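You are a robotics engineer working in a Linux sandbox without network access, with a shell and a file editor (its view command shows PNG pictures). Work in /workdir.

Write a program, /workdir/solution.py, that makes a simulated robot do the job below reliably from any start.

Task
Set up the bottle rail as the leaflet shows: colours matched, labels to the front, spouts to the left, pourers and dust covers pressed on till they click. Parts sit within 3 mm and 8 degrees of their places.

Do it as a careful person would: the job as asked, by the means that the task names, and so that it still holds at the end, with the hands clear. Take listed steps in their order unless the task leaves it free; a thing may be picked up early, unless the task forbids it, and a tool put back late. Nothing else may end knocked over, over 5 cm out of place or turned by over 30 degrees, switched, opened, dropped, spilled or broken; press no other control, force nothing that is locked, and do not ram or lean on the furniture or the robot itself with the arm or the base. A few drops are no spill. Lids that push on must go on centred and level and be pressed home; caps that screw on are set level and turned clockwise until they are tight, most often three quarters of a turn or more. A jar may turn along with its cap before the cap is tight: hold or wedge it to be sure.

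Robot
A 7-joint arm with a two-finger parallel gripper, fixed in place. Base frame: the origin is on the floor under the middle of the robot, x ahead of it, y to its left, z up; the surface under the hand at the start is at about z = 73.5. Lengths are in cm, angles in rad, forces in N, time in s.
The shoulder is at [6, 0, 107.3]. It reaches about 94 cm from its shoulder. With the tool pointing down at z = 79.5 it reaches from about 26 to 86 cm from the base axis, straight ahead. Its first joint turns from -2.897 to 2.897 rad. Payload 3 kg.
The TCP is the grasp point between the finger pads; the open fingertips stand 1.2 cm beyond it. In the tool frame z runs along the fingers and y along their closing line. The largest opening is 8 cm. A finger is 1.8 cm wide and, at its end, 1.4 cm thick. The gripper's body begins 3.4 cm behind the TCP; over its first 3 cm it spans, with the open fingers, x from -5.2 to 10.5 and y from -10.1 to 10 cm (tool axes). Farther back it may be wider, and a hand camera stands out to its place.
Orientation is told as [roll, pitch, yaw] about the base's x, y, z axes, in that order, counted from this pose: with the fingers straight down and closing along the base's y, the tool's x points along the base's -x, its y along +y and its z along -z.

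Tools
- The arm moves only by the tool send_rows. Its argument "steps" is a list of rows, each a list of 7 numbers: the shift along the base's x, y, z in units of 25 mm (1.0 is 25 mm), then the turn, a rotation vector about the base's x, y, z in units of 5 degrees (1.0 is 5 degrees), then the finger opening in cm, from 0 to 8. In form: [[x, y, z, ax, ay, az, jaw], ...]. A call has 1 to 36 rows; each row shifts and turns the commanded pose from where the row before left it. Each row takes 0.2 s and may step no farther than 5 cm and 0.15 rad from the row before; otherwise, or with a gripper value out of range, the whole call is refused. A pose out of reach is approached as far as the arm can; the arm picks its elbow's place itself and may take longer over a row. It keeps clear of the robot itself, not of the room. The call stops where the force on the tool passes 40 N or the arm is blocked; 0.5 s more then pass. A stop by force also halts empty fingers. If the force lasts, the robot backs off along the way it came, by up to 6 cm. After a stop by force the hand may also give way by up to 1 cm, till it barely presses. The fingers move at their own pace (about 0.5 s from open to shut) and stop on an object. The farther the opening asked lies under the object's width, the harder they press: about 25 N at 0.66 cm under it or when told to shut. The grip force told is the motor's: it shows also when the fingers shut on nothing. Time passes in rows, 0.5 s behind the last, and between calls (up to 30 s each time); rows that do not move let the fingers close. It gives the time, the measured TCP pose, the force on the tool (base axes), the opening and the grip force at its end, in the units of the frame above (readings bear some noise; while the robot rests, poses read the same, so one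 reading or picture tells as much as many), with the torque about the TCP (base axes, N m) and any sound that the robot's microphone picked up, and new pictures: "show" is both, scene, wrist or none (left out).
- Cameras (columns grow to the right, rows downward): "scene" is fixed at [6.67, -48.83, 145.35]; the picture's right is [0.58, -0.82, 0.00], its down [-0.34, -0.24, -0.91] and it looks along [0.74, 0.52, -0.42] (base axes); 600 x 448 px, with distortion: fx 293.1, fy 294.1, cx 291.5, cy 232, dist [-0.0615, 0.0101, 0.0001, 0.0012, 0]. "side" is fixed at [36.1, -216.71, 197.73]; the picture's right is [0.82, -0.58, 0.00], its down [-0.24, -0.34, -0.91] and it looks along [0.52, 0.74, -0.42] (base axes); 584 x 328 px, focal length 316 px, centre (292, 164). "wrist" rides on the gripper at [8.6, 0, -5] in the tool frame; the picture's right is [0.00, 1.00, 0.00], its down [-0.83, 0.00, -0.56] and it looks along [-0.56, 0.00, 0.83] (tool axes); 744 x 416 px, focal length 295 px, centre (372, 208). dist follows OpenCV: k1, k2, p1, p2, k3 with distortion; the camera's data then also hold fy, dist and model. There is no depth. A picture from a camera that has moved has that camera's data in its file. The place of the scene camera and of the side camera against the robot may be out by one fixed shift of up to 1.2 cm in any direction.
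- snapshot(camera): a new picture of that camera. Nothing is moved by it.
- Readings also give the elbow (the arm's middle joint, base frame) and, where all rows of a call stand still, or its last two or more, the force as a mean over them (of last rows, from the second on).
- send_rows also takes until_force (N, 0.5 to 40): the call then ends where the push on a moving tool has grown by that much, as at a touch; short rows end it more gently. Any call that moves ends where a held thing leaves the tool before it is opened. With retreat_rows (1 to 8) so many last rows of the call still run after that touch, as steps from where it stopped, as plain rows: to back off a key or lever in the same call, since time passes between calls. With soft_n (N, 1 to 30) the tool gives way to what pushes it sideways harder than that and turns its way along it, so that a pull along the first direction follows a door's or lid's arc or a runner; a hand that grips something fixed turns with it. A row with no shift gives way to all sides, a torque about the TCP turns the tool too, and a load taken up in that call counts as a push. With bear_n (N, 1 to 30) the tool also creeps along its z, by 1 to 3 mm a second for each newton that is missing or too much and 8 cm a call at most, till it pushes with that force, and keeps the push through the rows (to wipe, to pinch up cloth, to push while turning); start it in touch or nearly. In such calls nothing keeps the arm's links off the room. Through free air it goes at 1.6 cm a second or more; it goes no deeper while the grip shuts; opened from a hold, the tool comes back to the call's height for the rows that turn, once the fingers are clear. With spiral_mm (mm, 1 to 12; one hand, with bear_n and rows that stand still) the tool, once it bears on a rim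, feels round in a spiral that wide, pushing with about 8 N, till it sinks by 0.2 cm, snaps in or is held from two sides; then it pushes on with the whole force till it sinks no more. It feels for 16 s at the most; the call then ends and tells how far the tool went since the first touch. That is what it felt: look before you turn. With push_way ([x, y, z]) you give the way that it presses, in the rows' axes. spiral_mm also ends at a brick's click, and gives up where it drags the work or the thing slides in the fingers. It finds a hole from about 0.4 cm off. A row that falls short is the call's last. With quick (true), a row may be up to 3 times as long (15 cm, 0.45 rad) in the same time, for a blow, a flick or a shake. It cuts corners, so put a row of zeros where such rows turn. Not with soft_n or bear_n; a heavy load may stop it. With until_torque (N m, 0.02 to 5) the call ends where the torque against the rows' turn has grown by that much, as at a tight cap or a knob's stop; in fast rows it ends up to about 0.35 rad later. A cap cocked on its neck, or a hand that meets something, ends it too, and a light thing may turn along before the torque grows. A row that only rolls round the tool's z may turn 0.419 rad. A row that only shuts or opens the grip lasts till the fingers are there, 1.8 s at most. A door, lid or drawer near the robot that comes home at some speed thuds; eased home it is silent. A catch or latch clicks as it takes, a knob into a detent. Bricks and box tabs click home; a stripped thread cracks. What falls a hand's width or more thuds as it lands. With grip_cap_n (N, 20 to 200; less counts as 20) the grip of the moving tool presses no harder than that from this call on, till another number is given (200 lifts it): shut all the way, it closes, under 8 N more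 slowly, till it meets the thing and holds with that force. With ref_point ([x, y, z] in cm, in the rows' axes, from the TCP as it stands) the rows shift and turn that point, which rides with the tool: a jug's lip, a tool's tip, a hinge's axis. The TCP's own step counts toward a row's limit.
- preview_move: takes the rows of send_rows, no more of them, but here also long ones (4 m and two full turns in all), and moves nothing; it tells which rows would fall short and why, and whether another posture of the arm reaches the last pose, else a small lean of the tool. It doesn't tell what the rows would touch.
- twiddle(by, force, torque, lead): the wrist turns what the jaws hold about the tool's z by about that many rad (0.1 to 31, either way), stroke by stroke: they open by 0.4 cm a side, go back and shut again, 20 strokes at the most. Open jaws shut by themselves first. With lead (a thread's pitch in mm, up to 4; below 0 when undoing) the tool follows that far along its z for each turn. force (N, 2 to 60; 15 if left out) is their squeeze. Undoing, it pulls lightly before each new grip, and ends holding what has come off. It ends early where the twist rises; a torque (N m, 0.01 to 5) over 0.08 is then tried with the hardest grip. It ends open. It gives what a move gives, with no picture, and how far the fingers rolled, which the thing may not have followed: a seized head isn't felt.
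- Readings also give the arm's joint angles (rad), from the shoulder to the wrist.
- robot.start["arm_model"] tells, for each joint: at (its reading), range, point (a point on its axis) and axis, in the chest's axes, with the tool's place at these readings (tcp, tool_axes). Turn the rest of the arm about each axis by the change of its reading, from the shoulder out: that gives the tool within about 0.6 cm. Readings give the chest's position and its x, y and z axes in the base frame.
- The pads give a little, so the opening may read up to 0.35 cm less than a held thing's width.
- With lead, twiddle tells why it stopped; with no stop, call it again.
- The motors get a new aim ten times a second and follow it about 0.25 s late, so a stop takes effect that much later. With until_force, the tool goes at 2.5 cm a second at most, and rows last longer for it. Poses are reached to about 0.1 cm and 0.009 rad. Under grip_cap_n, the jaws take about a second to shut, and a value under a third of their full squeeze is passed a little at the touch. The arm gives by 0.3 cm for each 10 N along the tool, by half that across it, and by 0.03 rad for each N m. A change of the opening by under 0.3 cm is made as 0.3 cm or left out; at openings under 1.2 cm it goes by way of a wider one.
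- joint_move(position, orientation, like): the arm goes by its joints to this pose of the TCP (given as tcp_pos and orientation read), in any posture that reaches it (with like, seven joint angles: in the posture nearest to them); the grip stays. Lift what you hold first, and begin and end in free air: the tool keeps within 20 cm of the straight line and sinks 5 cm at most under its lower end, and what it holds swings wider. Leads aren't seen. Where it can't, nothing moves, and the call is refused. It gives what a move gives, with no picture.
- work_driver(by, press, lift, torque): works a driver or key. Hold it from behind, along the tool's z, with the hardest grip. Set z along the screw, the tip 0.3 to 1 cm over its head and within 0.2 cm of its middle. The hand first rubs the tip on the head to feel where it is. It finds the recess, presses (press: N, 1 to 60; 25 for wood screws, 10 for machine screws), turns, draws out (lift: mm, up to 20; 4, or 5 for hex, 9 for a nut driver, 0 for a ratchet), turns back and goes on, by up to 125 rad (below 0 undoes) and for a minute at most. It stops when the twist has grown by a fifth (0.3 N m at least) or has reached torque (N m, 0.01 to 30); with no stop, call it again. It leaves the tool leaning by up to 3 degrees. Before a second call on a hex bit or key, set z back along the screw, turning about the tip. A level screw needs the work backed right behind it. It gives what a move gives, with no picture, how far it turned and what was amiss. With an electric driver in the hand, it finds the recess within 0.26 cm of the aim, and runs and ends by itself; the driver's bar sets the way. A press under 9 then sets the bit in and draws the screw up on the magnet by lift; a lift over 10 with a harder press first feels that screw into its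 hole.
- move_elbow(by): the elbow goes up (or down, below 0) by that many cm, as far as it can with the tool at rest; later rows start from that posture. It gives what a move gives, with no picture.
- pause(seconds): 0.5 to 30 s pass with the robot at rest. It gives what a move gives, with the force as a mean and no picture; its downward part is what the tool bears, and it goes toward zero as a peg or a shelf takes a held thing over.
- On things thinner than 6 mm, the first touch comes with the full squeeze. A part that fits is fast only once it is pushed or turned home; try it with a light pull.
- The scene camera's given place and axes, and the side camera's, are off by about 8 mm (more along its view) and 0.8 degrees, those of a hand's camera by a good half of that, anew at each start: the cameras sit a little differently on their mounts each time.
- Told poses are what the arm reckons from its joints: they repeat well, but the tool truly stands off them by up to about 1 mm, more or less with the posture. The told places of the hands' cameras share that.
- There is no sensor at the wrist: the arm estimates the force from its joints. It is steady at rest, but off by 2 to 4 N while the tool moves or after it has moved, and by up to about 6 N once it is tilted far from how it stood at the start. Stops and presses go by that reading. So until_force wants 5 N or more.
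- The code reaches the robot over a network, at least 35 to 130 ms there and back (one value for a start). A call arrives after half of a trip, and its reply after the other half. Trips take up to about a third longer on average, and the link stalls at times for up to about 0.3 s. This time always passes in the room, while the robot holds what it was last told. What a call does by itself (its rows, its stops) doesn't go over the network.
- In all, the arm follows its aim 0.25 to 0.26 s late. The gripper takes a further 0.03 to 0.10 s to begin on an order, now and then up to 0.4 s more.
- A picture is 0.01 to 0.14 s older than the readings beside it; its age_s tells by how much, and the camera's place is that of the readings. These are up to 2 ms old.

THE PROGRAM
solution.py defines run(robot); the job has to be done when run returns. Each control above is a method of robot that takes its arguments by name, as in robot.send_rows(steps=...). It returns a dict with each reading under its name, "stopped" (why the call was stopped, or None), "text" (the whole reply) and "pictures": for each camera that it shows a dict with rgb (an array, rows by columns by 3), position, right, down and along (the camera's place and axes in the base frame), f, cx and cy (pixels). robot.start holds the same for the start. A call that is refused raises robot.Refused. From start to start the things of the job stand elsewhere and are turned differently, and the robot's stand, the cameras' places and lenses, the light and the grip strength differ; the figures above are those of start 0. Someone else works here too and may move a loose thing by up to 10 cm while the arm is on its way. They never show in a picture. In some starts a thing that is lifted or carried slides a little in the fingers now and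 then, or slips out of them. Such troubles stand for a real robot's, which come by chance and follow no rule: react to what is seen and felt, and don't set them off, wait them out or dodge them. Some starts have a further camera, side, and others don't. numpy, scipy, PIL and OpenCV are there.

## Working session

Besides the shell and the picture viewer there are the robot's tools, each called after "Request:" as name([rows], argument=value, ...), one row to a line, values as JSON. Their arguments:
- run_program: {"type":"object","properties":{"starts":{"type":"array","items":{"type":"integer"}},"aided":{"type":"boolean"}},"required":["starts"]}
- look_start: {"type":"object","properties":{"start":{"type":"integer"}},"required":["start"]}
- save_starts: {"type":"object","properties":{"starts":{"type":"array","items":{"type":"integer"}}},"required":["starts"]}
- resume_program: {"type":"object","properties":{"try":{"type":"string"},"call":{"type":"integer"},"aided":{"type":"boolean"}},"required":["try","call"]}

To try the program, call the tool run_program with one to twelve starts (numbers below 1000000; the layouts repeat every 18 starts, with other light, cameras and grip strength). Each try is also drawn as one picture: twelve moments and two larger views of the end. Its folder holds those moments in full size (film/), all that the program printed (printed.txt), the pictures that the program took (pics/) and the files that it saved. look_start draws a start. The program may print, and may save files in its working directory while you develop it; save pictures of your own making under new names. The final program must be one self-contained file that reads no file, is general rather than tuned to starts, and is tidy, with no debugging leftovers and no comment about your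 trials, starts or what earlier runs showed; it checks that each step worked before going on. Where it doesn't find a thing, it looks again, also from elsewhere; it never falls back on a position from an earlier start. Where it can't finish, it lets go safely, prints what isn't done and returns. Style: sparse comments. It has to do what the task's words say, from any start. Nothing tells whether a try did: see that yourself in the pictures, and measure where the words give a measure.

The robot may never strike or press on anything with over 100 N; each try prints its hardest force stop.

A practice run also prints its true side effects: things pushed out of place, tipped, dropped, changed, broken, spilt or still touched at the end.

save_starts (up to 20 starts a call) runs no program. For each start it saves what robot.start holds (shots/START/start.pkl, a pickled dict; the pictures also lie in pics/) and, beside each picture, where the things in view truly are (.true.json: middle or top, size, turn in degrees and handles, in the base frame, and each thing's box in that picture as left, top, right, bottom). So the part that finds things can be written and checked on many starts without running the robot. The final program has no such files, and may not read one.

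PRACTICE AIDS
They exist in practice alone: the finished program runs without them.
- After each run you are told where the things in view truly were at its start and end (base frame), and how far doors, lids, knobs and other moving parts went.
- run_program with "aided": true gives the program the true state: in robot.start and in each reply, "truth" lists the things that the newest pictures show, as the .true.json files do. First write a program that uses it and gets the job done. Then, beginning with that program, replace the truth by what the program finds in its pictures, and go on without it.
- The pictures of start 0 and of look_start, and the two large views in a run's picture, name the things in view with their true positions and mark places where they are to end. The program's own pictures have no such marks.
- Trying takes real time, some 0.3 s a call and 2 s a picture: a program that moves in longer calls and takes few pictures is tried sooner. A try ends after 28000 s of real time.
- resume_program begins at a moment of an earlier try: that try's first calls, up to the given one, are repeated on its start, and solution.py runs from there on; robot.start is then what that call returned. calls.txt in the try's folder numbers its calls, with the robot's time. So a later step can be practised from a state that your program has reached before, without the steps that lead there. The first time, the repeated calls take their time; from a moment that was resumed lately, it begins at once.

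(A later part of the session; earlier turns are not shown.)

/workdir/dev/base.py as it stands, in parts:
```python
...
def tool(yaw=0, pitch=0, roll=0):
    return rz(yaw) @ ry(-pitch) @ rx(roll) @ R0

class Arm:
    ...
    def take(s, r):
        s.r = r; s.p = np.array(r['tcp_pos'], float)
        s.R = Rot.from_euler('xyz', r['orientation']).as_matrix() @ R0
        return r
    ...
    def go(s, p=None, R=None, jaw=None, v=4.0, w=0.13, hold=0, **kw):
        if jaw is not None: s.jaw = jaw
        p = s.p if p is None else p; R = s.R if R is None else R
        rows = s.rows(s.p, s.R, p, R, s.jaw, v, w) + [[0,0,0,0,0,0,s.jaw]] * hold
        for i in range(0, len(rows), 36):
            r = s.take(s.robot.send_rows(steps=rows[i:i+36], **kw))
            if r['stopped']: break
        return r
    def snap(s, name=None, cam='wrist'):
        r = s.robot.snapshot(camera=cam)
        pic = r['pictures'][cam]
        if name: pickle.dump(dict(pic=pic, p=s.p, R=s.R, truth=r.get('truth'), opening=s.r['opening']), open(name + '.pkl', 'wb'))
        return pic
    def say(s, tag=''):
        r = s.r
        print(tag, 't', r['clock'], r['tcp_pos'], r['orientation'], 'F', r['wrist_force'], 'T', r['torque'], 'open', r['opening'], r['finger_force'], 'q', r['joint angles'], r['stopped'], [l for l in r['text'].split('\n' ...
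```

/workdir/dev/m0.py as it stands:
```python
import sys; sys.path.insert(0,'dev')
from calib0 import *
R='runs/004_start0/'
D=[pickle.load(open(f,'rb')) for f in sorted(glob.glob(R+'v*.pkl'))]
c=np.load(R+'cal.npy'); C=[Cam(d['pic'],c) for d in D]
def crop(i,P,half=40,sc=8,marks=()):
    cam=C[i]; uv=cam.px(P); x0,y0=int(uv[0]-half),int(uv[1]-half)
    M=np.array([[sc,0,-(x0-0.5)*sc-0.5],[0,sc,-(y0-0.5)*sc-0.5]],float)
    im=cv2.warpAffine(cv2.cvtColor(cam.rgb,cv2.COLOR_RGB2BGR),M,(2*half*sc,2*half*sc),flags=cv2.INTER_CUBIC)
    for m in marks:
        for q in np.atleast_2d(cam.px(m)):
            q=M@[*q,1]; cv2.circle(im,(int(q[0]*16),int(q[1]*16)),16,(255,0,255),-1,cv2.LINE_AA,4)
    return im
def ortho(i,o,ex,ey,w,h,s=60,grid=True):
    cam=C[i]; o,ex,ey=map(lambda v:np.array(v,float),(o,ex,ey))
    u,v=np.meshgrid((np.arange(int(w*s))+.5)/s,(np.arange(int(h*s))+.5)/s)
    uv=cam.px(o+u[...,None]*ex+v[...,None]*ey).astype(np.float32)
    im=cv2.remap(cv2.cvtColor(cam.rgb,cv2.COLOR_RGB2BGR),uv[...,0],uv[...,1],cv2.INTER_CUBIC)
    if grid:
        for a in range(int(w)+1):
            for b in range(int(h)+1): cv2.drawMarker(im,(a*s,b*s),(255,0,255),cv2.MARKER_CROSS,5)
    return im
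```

View /workdir/v/a.png

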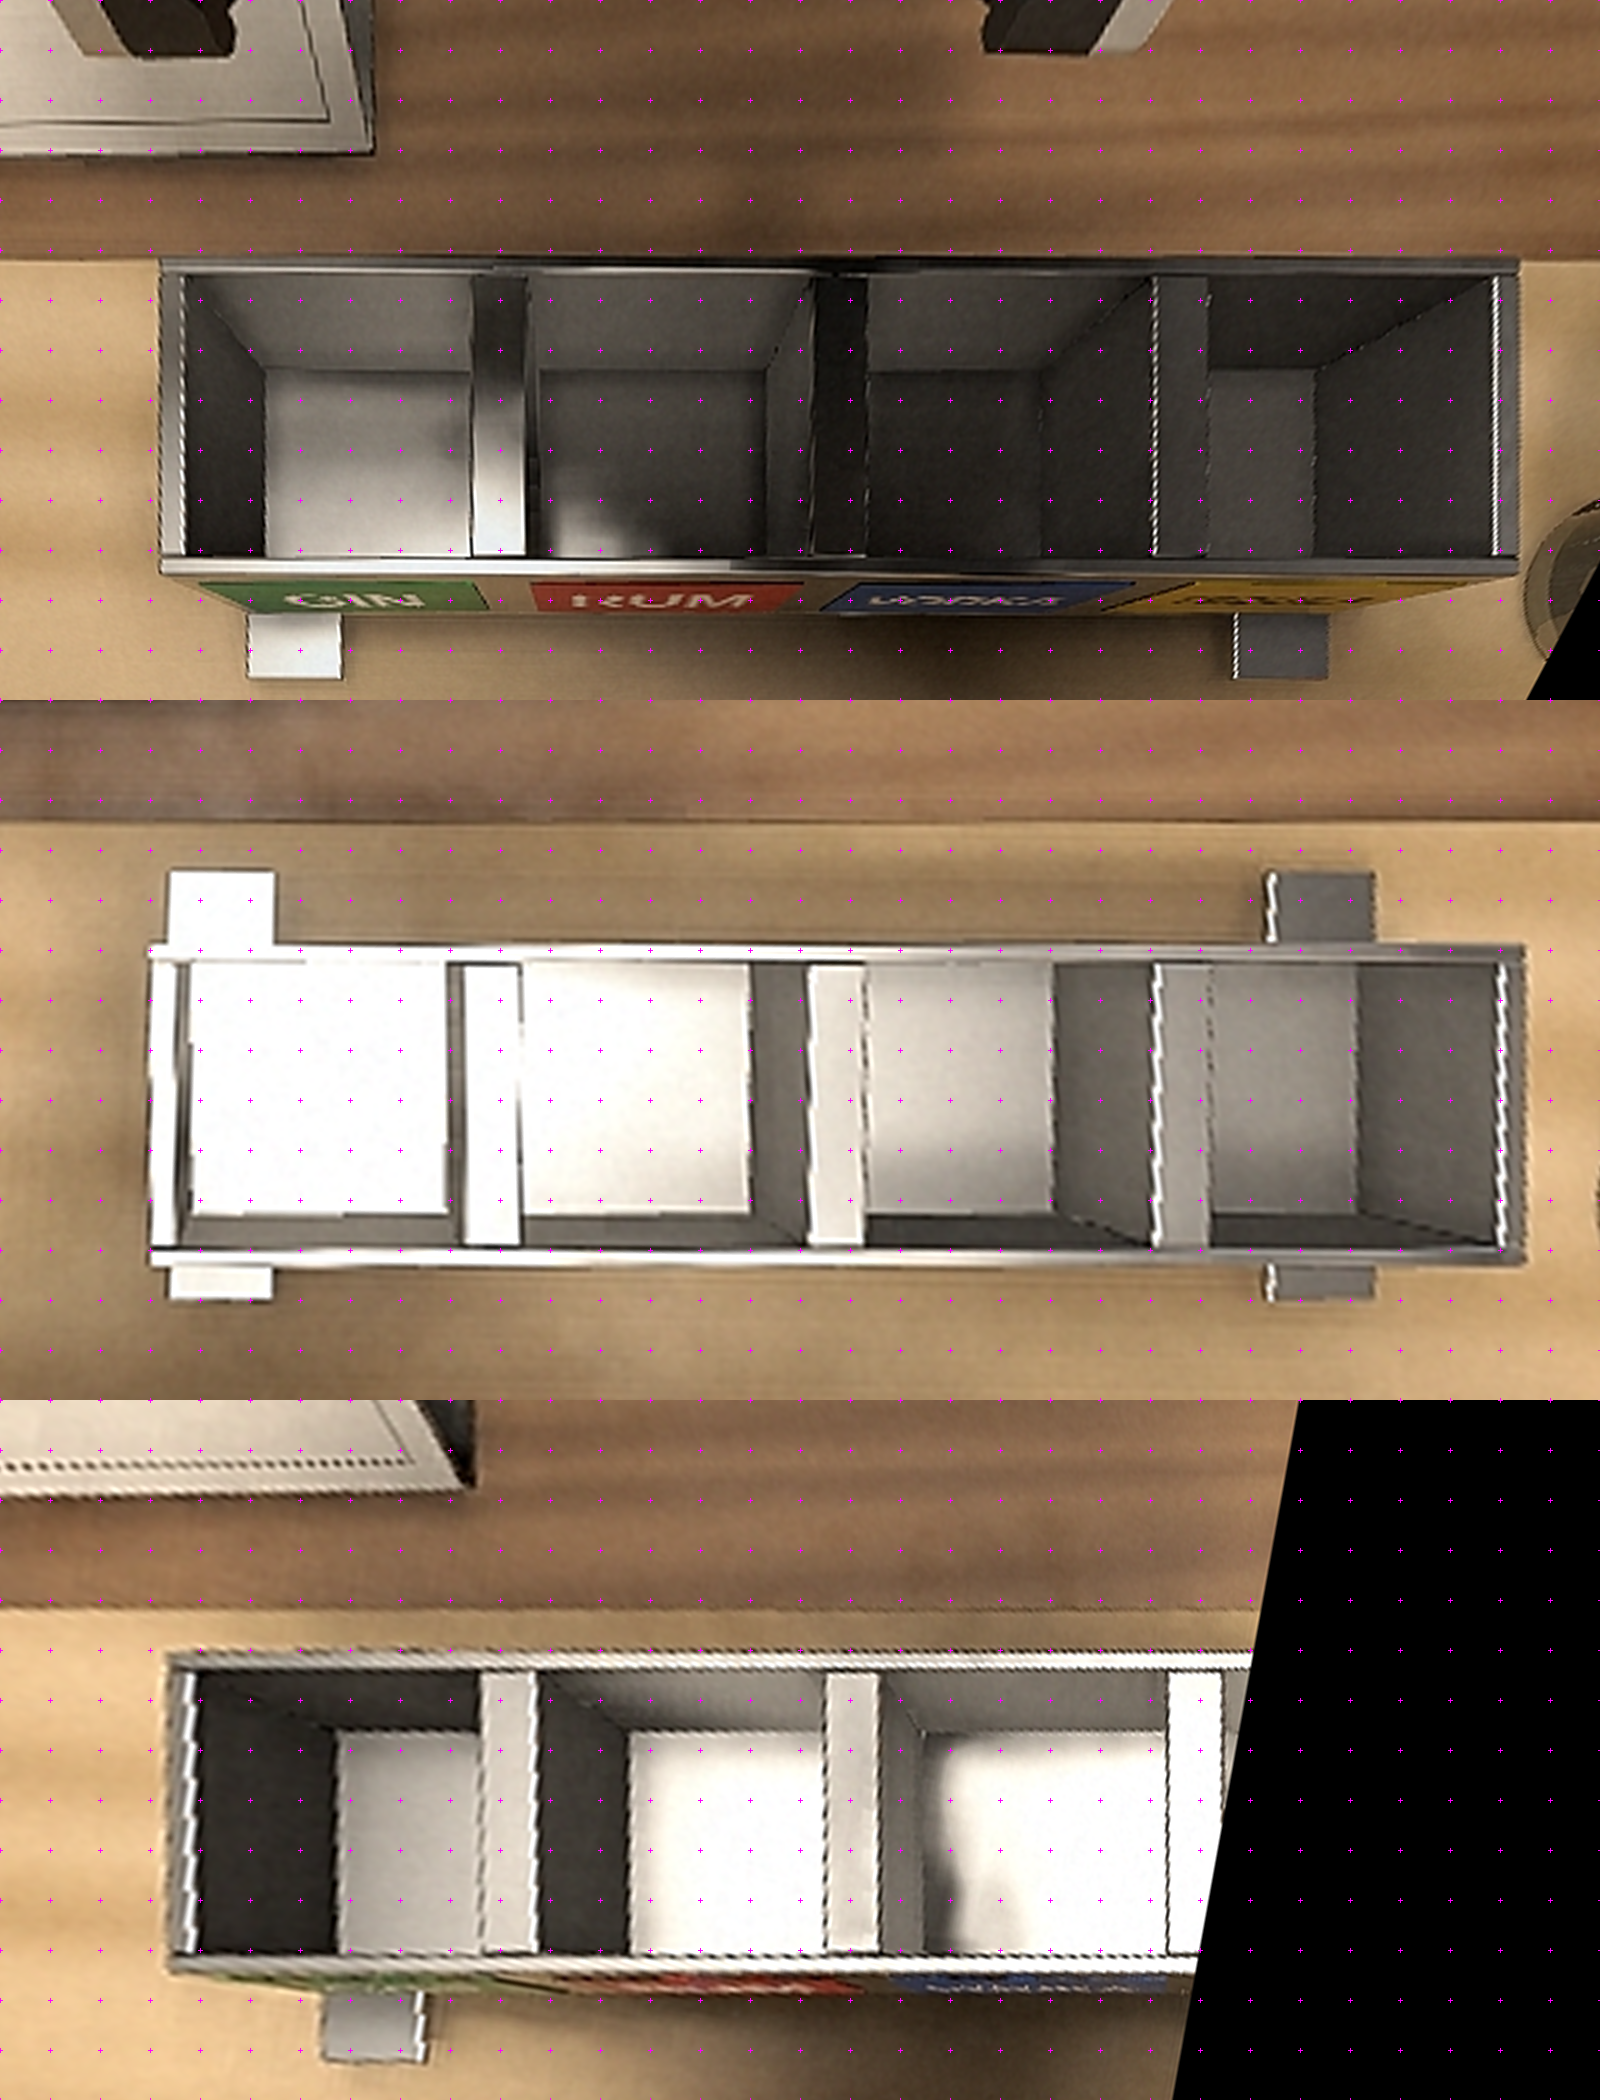

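```bash
cd /workdir; python3 - <<'EOF'
import sys; sys.path.insert(0,'dev')
from m0 import *
def prof(i,xy,z0,z1,w=6,s=90):
    d=np.array([*xy,0])-C[i].o; d[2]=0; d/=np.linalg.norm(d); ex=np.array([d[1],-d[0],0])
    return ortho(i,np.array([*xy,z1])-ex*w/2,ex,[0,0,-1],w,z1-z0,s)
ims=[prof(20,[52.5,39.5],73.4,83.4),prof(20,[52.5,47],73.4,83.4),prof(18,[51,32],73.4,83.4)]
ims2=[prof(25,[51,1],72.4,80.4),prof(13,[61.3,23.4],72.4,80.4),prof(25,[51,8],72.4,80.4)]
cv2.imwrite('v/a.png',np.vstack([np.hstack(ims),np.hstack(ims2)]))
ims=[prof(27,[60.5,-8],72.4,92.4,8,55),prof(27,[60.5,-18],72.4,92.4,8,55),prof(27,[69,-3],72.4,92.4,8,55),prof(29,[69,-13],72.4,92.4,8,55)]
cv2.imwrite('v/b.png',np.hstack(ims))
EOF
```

```text
(no output)
```

View /workdir/v/a.png

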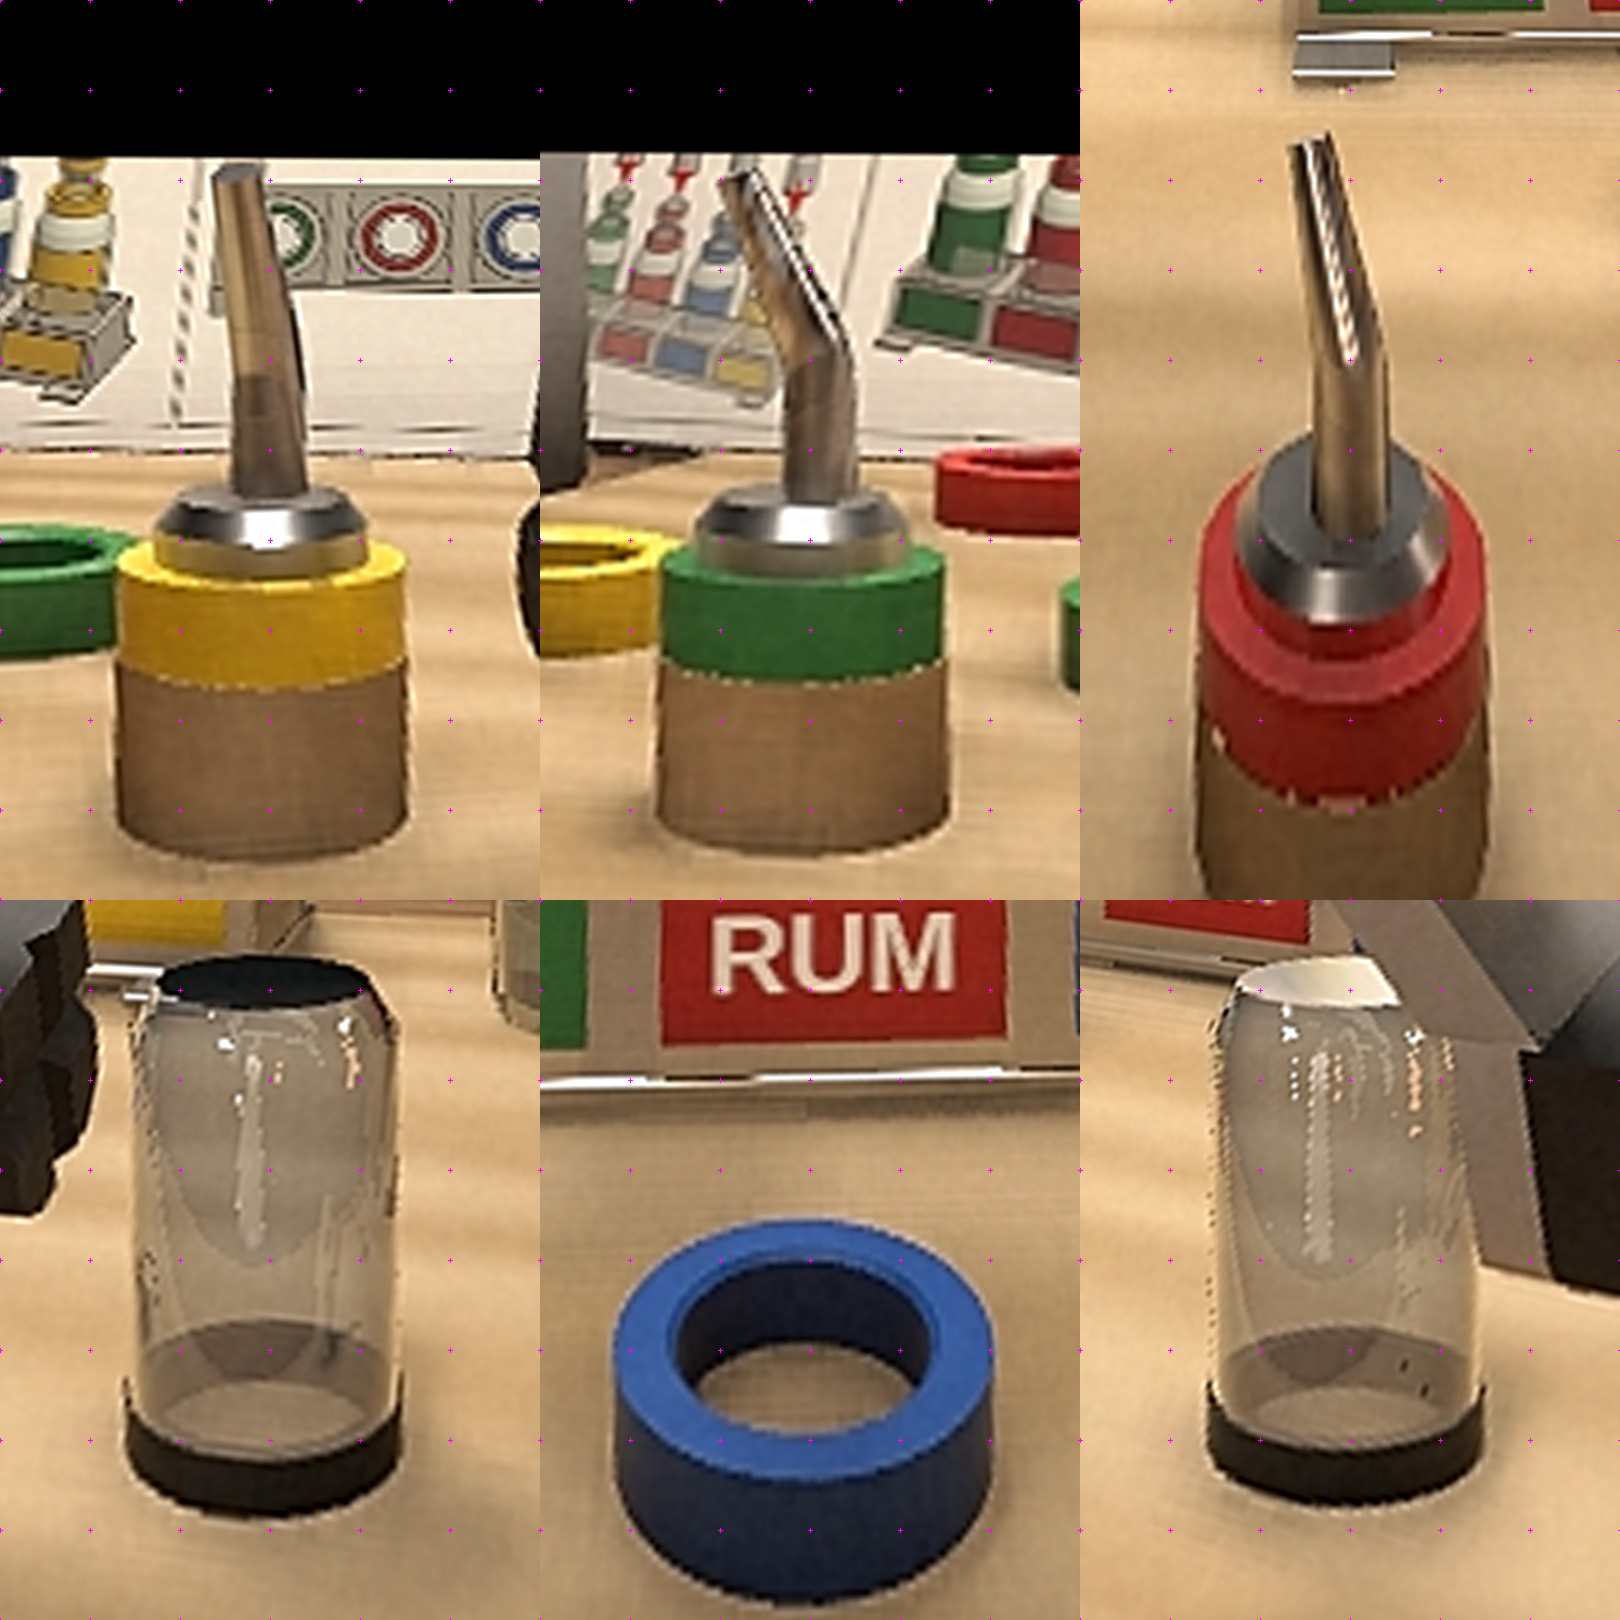

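View /workdir/v/b.png

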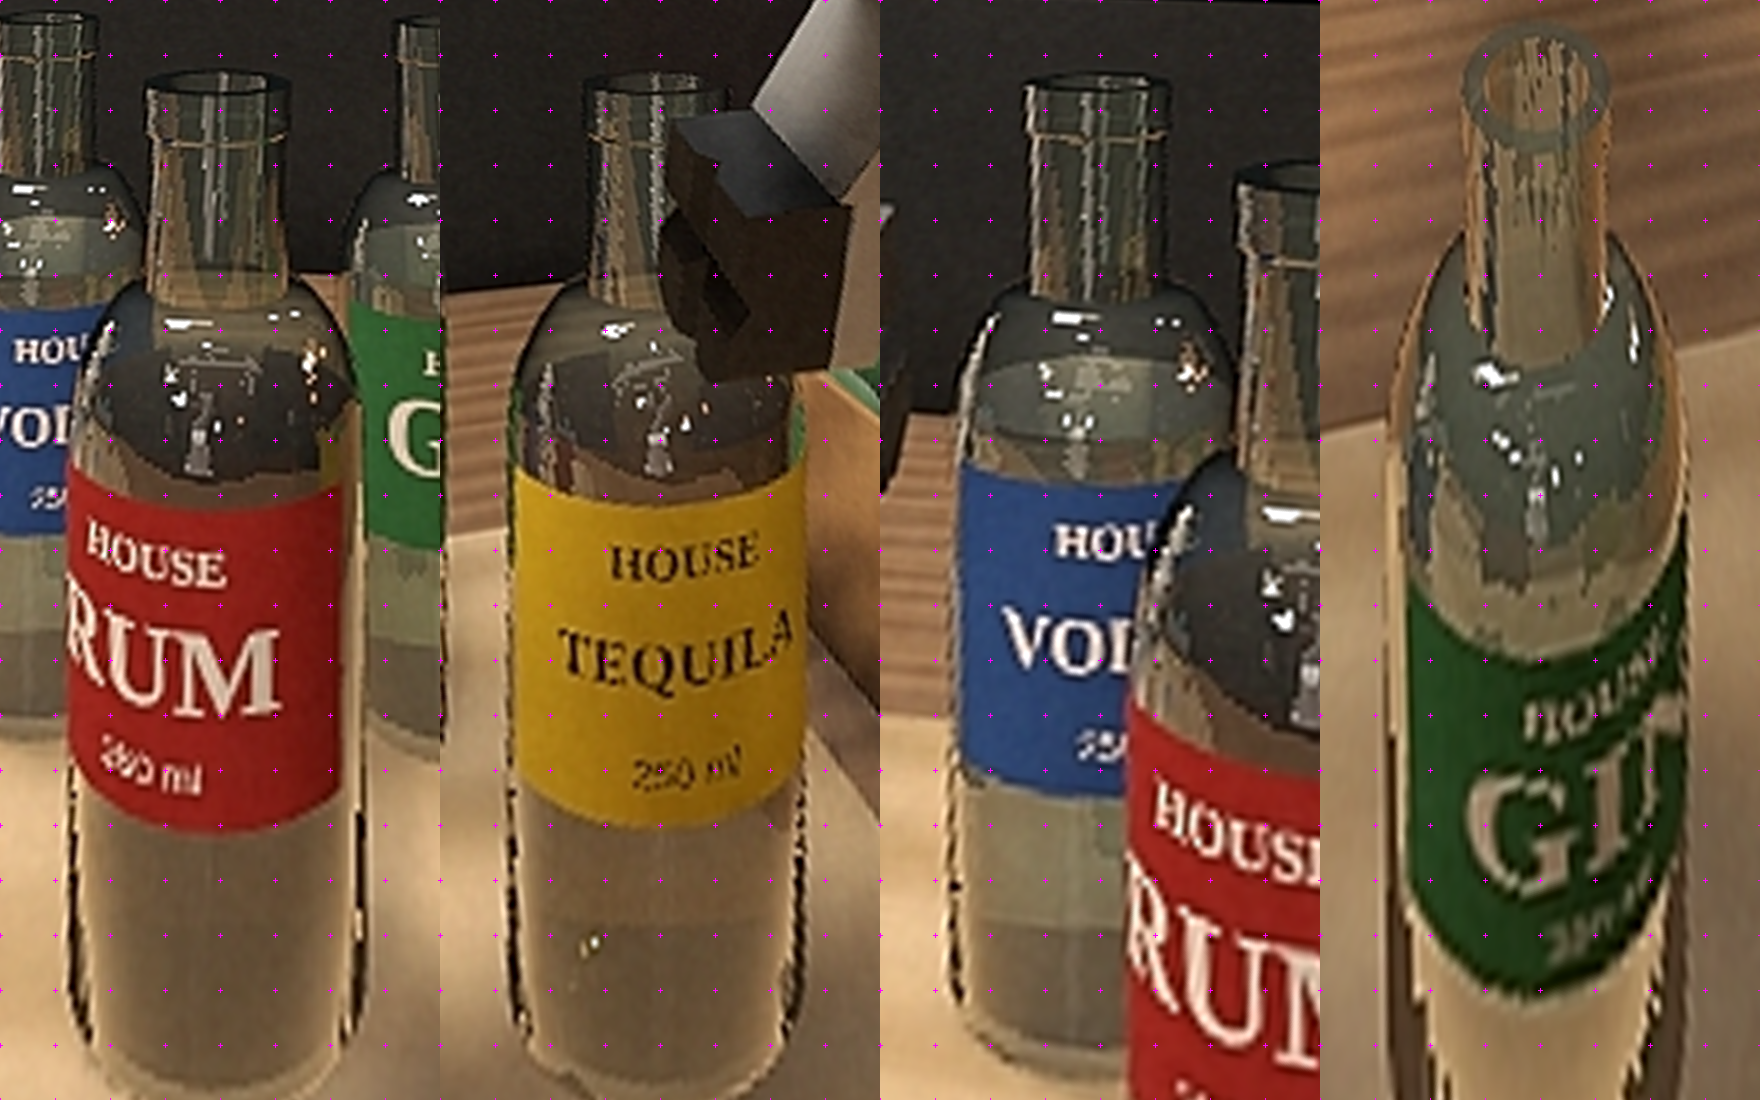

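```bash
cd /workdir; python3 - <<'EOF'
import sys; sys.path.insert(0,'dev')
from m0 import *
ims=[]
for z in (74.4,82,84):
    ims.append(np.hstack([ortho(i,[85,90,z],[0,-1,0],[-1,0,0],35,48,12,False) for i in (8,9,7,22)]))
im=np.vstack(ims)
for k in range(4):
  for a in range(0,35,5):
    for r in range(3):
      for b in range(0,48,5): cv2.drawMarker(im,(k*420+a*12,r*576+b*12),(255,0,255),cv2.MARKER_CROSS,7)
cv2.imwrite('v/a.png',im)
EOF
```

```text
(no output)
```

View /workdir/v/a.png

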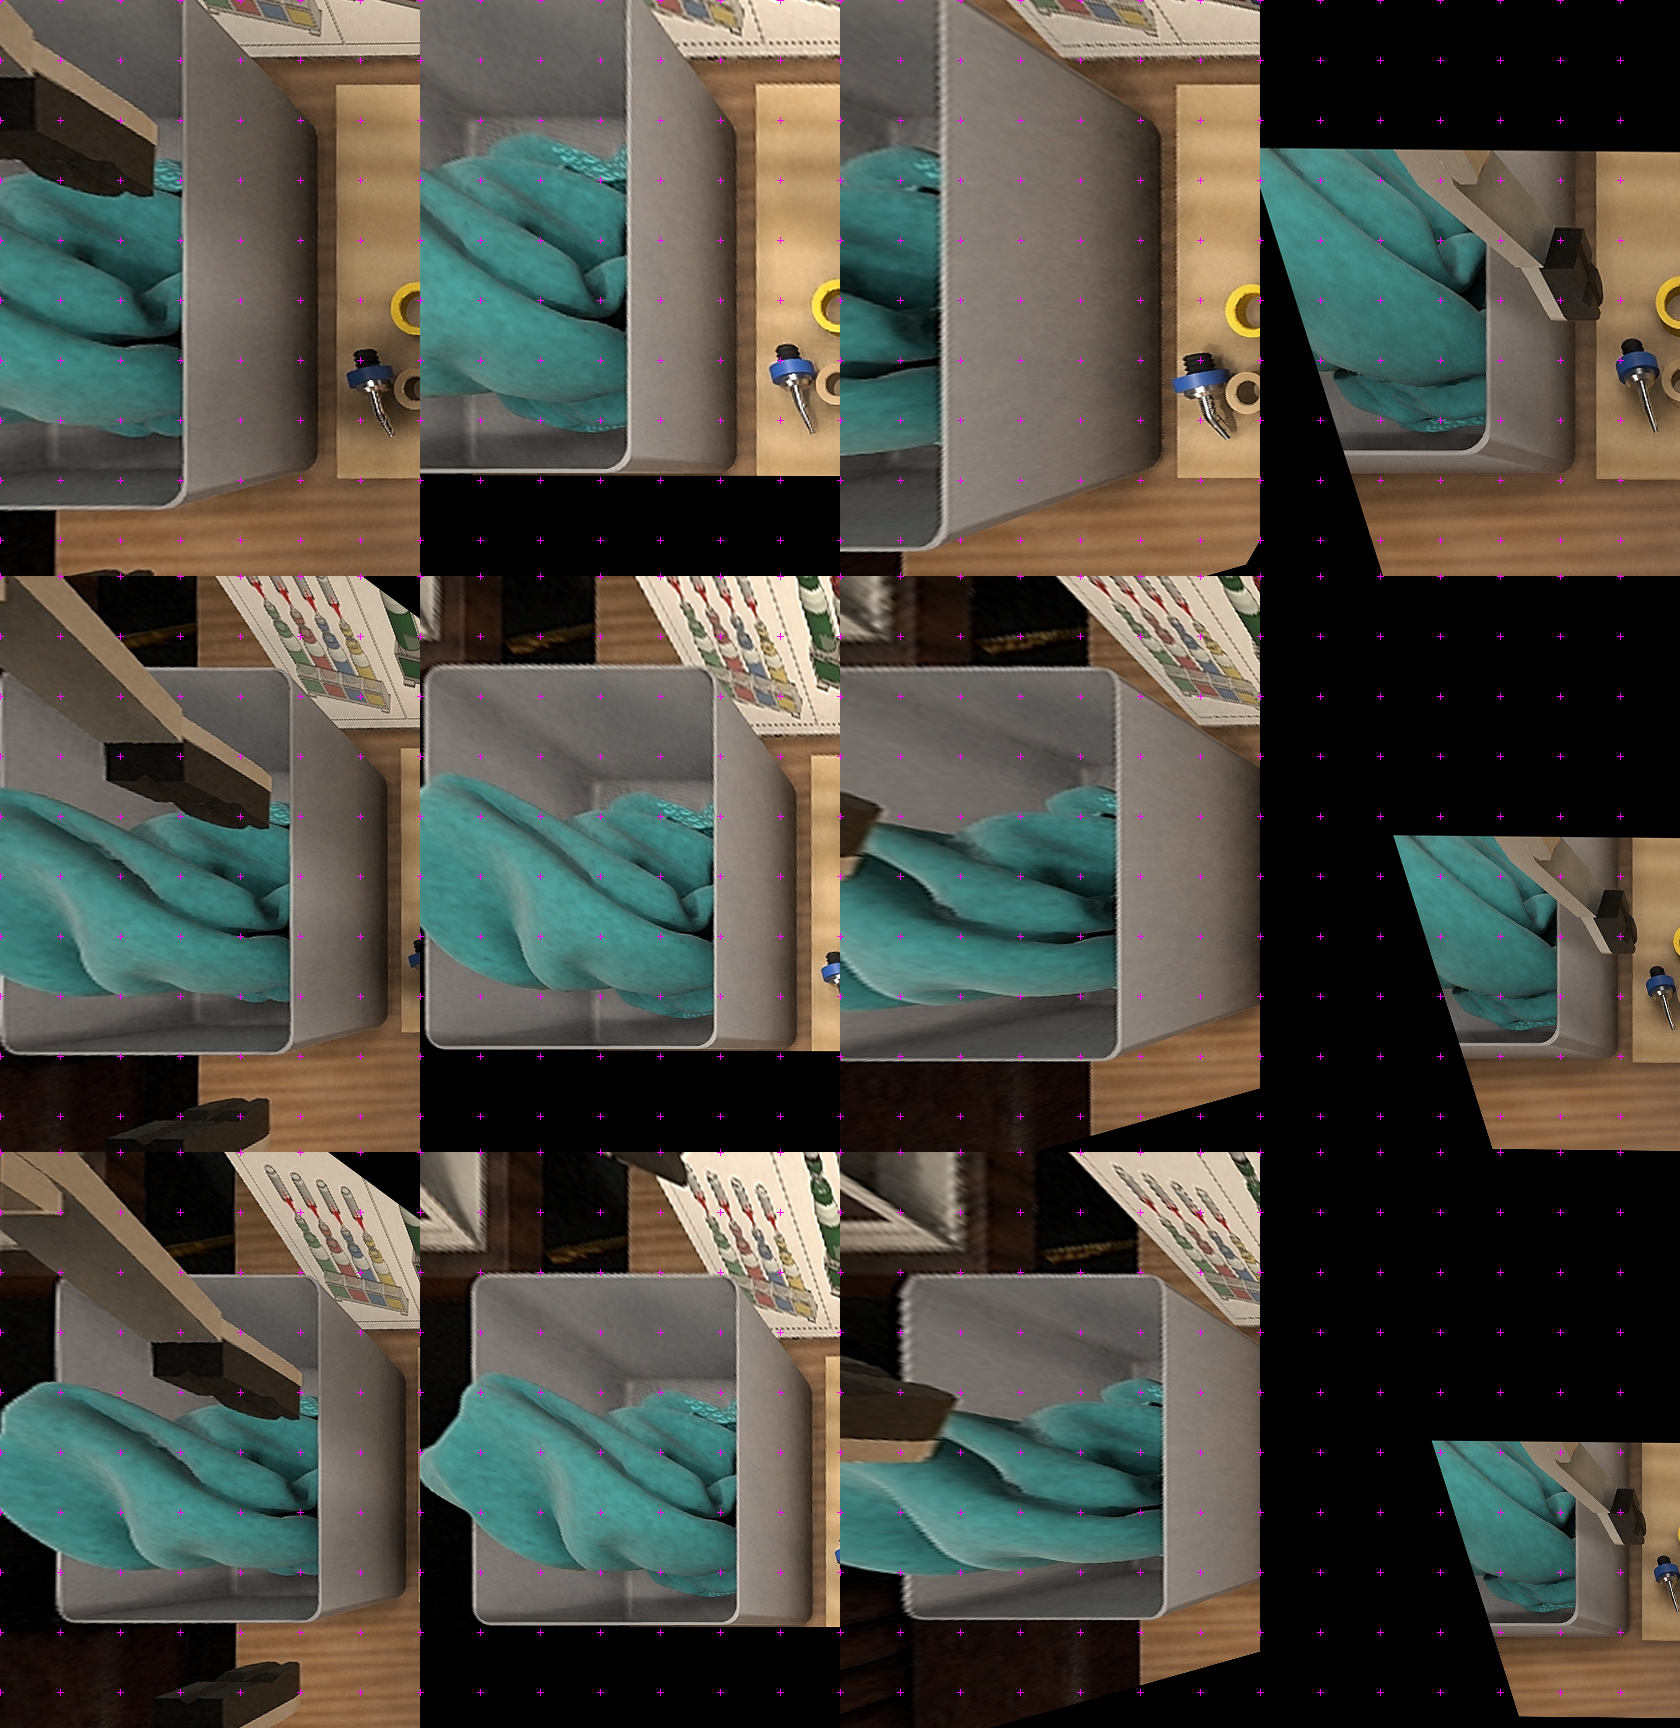

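```bash
cd /workdir; cat dev/base.py > solution.py; cat >> solution.py <<'EOF'

def run(robot):
    a = Arm(robot)
    a.go([60, 20, 95], tool()); a.say('arrive')
    for i in range(3):
        a.take(robot.send_rows(steps=[[0,0,0,0,0,0,8]])); a.say('zero')
    a.take(robot.pause(seconds=1)); a.say('pause')
    r = a.take(robot.send_rows(steps=[[0,0,0,0,0,0,8]], show='wrist')); print(list(r['pictures']), r['pictures']['wrist']['position'], r['pictures']['wrist']['along'])
    p = a.snap(); print(p['position'], p['along'])
    for i in range(5):
        a.take(robot.send_rows(steps=[[0.02,0,0,0,0,0,8]])); a.say('x+0.05'); print(a.snap()['position'])
    for i in range(4):
        a.take(robot.send_rows(steps=[[0,0,0,0,0.02,0,8]])); a.say('ry+0.0017')
    for i in range(4):
        a.go([72, 25, 95], tool(90)); a.say('rep')
    for i in range(4):
        a.go([72, 25, 92], tool(90), v=0.5); a.say('rep2')
    r = robot.preview_move(steps=[[4,10,0,0,0,0,8]]); print(r)
    r = robot.preview_move(steps=[[-1,1,0,0,0,0,8]]); print(r)
    a.go([45, 20, 90], tool()); a.go([40, 20, 77], tool(), jaw=0)
    r = a.go([40, 20, 73], until_force=6, v=0.3); a.say('touch table'); print(r['text'])
    a.go([40, 20, 78]); a.go([50, 20, 77])
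    r = a.go([50, 20, 73], until_force=6, v=0.3); a.say('touch board'); print(r['text'])
    a.take(robot.pause(seconds=1)); a.say('pause')
    a.go([50, 20, 77], jaw=8); a.say()
    r = a.go([50, 20, 73], until_force=6, v=0.3); a.say('touch board open')
    a.take(robot.pause(seconds=1)); a.say('pause')
    for t in (30, 40, 50):
        a.go([58, 20, 85], tool(0, t), jaw=3); a.go([58, 20, 82])
        r = a.go([58, 20, 73], until_force=6, v=0.3); a.say('touch cam %d' % t)
    a.go([58, 20, 88])
    for t in (-30, -45, -55, -65):
        a.go([38, 19, 85], tool(0, t), jaw=3); a.go([38, 19, 81]); a.go([46.5, 19, 81]); a.say()
        r = a.go([46.5, 19, 73], until_force=6, v=0.3); a.say('touch back %d' % t)
        a.go([46.5, 19, 85])
    a.go([40, 0, 110], tool(0)); a.go([35, -15, 120], tool(35), jaw=8)
    k = 0
    for p, R in (([26, -35, 128], tool(-55, 0, 0)), ([24, -38, 136], tool(-55, 0, -15)), ([30, -36, 136], tool(-55, 0, 10)), ([24, -38, 136], tool(35, 0, 0)), ([24, -34, 136], tool(125, 0, 0))):
        a.go(p, R); a.say(); a.snap('s%d' % k, 'scene'); k += 1
EOF
```

```text
(no output)
```

Request:
run_program(starts=[7])

```text
start 7: the program ran to its end; ended at 113 s after 83 calls; force stops 0; side effects: none; picture: runs/005_start7/film.png
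truly, at the start (base frame, cm): house gin bottle middle [69.0, -13.0, 82.6], turned -78.0 degrees; green neck ring middle [58.7, 57.0, 75.0], turned 8.0 degrees; house rum bottle middle [60.5, -8.0, 82.6], turned -110.0 degrees; red neck ring middle [75.1, 42.8, 75.0], turned -109.0 degrees; house vodka bottle middle [69.0, -3.0, 82.6], turned -65.0 degrees; blue neck ring middle [73.8, 48.9, 75.0], turned -88.0 degrees; house tequila bottle middle [60.5, -18.0, 82.6], turned -98.0 degrees; yellow neck ring middle [66.4, 58.9, 75.0], turned 81.0 degrees; green pourer middle [52.5, 47.0, 78.2], turned -50.0 degrees; dust cover middle [51.0, 8.0, 76.9], turned -90.0 degrees; red pourer middle [51.0, 32.0, 78.2], turned -150.0 degrees; dust cover middle [51.0, 1.0, 76.9], turned -90.0 degrees; blue pourer middle [52.5, 54.5, 78.2], turned -70.0 degrees; dust cover middle [51.0, -6.0, 76.9], turned -90.0 degrees; yellow pourer middle [52.5, 39.5, 78.2], turned -15.0 degrees; dust cover middle [51.0, -13.0, 76.9], turned -90.0 degrees
truly, at the end (base frame, cm): house gin bottle middle [69.0, -13.0, 82.6], turned -78.0 degrees; green neck ring middle [58.7, 57.0, 75.0], turned 8.0 degrees; house rum bottle middle [60.5, -8.0, 82.6], turned -110.0 degrees; red neck ring middle [75.1, 42.8, 75.0], turned -109.0 degrees; house vodka bottle middle [69.0, -3.0, 82.6], turned -65.0 degrees; blue neck ring middle [73.8, 48.9, 75.0], turned -88.0 degrees; house tequila bottle middle [60.5, -18.0, 82.6], turned -98.0 degrees; yellow neck ring middle [66.4, 58.9, 75.0], turned 81.0 degrees; green pourer middle [52.5, 47.0, 78.2], turned -50.0 degrees; dust cover middle [51.0, 8.0, 76.9], turned -91.0 degrees; red pourer middle [51.0, 32.0, 78.2], turned -150.0 degrees; dust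 cover middle [51.0, 1.0, 76.9], turned -90.0 degrees; blue pourer middle [52.5, 54.5, 78.2], turned -70.0 degrees; dust cover middle [51.0, -6.0, 76.9], turned -90.0 degrees; yellow pourer middle [52.5, 39.5, 78.2], turned -15.0 degrees; dust cover middle [51.0, -13.0, 76.9], turned -90.0 degrees
 stopped in row 18: the force on the tool changed by as much as was asked; the commanded pose now lies on the row's line, as far along as the tool got []
 t 77.5 [46.45, 19.12, 80.98] [0.001, 0.786, 0.0] F [-0.8, 0.5, 0.4] T [-0.23, 0.02, -0.1] open 2.95 0.1 q [0.632, 0.6, -0.304, 1.979, 0.394, 1.388, 0.073] None []
touch back -45 t 81.1 [46.56, 19.09, 77.35] [-0.002, 0.782, -0.004] F [-0.9, 1.7, 2.5] T [-0.5, 0.07, -0.11] open 2.95 0.1 q [0.616, 0.681, -0.281, 1.955, 0.414, 1.332, 0.058] stopped in row 15: the force on the tool changed by as much as was asked; the commanded pose now lies on the row's line, as far along as the tool got []
 t 85.5 [46.45, 19.08, 80.99] [-0.007, 0.964, -0.005] F [-1.1, 1.0, 0.3] T [-0.38, -0.04, -0.06] open 2.95 0.0 q [0.564, 0.71, -0.265, 1.827, 0.391, 1.602, 0.079] None []
touch back -55 t 88.6 [46.57, 19.09, 78.13] [-0.016, 0.96, -0.011] F [0.2, 1.6, 0.0] T [-0.36, 0.09, 0.01] open 2.95 0.1 q [0.553, 0.773, -0.25, 1.803, 0.398, 1.562, 0.072] stopped in row 12: the force on the tool changed by as much as was asked; the commanded pose now lies on the row's line, as far along as the tool got []
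 t 93.0 [46.57, 19.0, 81.03] [0.016, 1.138, 0.014] F [-1.6, 2.1, -0.2] T [-0.52, 0.07, 0.0] open 2.95 0.1 q [0.494, 0.827, -0.22, 1.674, 0.391, 1.803, 0.08] None []
touch back -65 t 95.4 [46.61, 19.01, 79.06] [0.009, 1.136, 0.009] F [-0.7, 2.4, 1.0] T [-0.42, -0.01, -0.04] open 2.95 0.1 q [0.487, 0.869, -0.211, 1.653, 0.393, 1.778, 0.079] stopped in row 9: the force on the tool changed by as much as was asked; the commanded pose now lies on the row's line, as far along as the tool got []
 t 103.7 [26.03, -34.99, 128.0] [0.002, 0.002, -0.963] F [0.8, 0.7, 0.9] T [-0.2, 0.05, 0.09] open 8.0 0.0 q [-0.061, -0.649, -0.661, 1.977, -0.382, 1.696, 0.297] None []
 t 105.0 [24.09, -37.96, 136.06] [-0.257, 0.005, -0.958] F [1.3, 0.8, 0.8] T [-0.25, 0.23, -0.06] open 8.0 0.2 q [-0.051, -0.473, -0.632, 1.677, -0.545, 1.906, 0.173] None []
 t 106.6 [29.93, -35.98, 136.03] [0.169, -0.002, -0.962] F [-0.9, -0.1, 0.8] T [-0.03, -0.07, 0.03] open 8.0 0.1 q [0.023, -0.464, -0.759, 1.634, -0.157, 1.805, 0.234] None []
 t 109.9 [24.0, -38.07, 135.93] [0.0, -0.005, 0.614] F [1.0, -0.5, 0.2] T [0.06, 0.17, 0.07] open 8.0 0.1 q [0.351, -0.724, -0.834, 1.62, -0.562, 1.988, -1.204] None []
 t 113.2 [23.99, -34.05, 136.11] [-0.002, 0.003, 2.183] F [0.7, -1.3, 1.2] T [0.11, 0.05, 0.11] open 8.0 0.2 q [0.677, -1.03, -0.705, 1.665, -0.771, 2.213, -2.447] None []
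```

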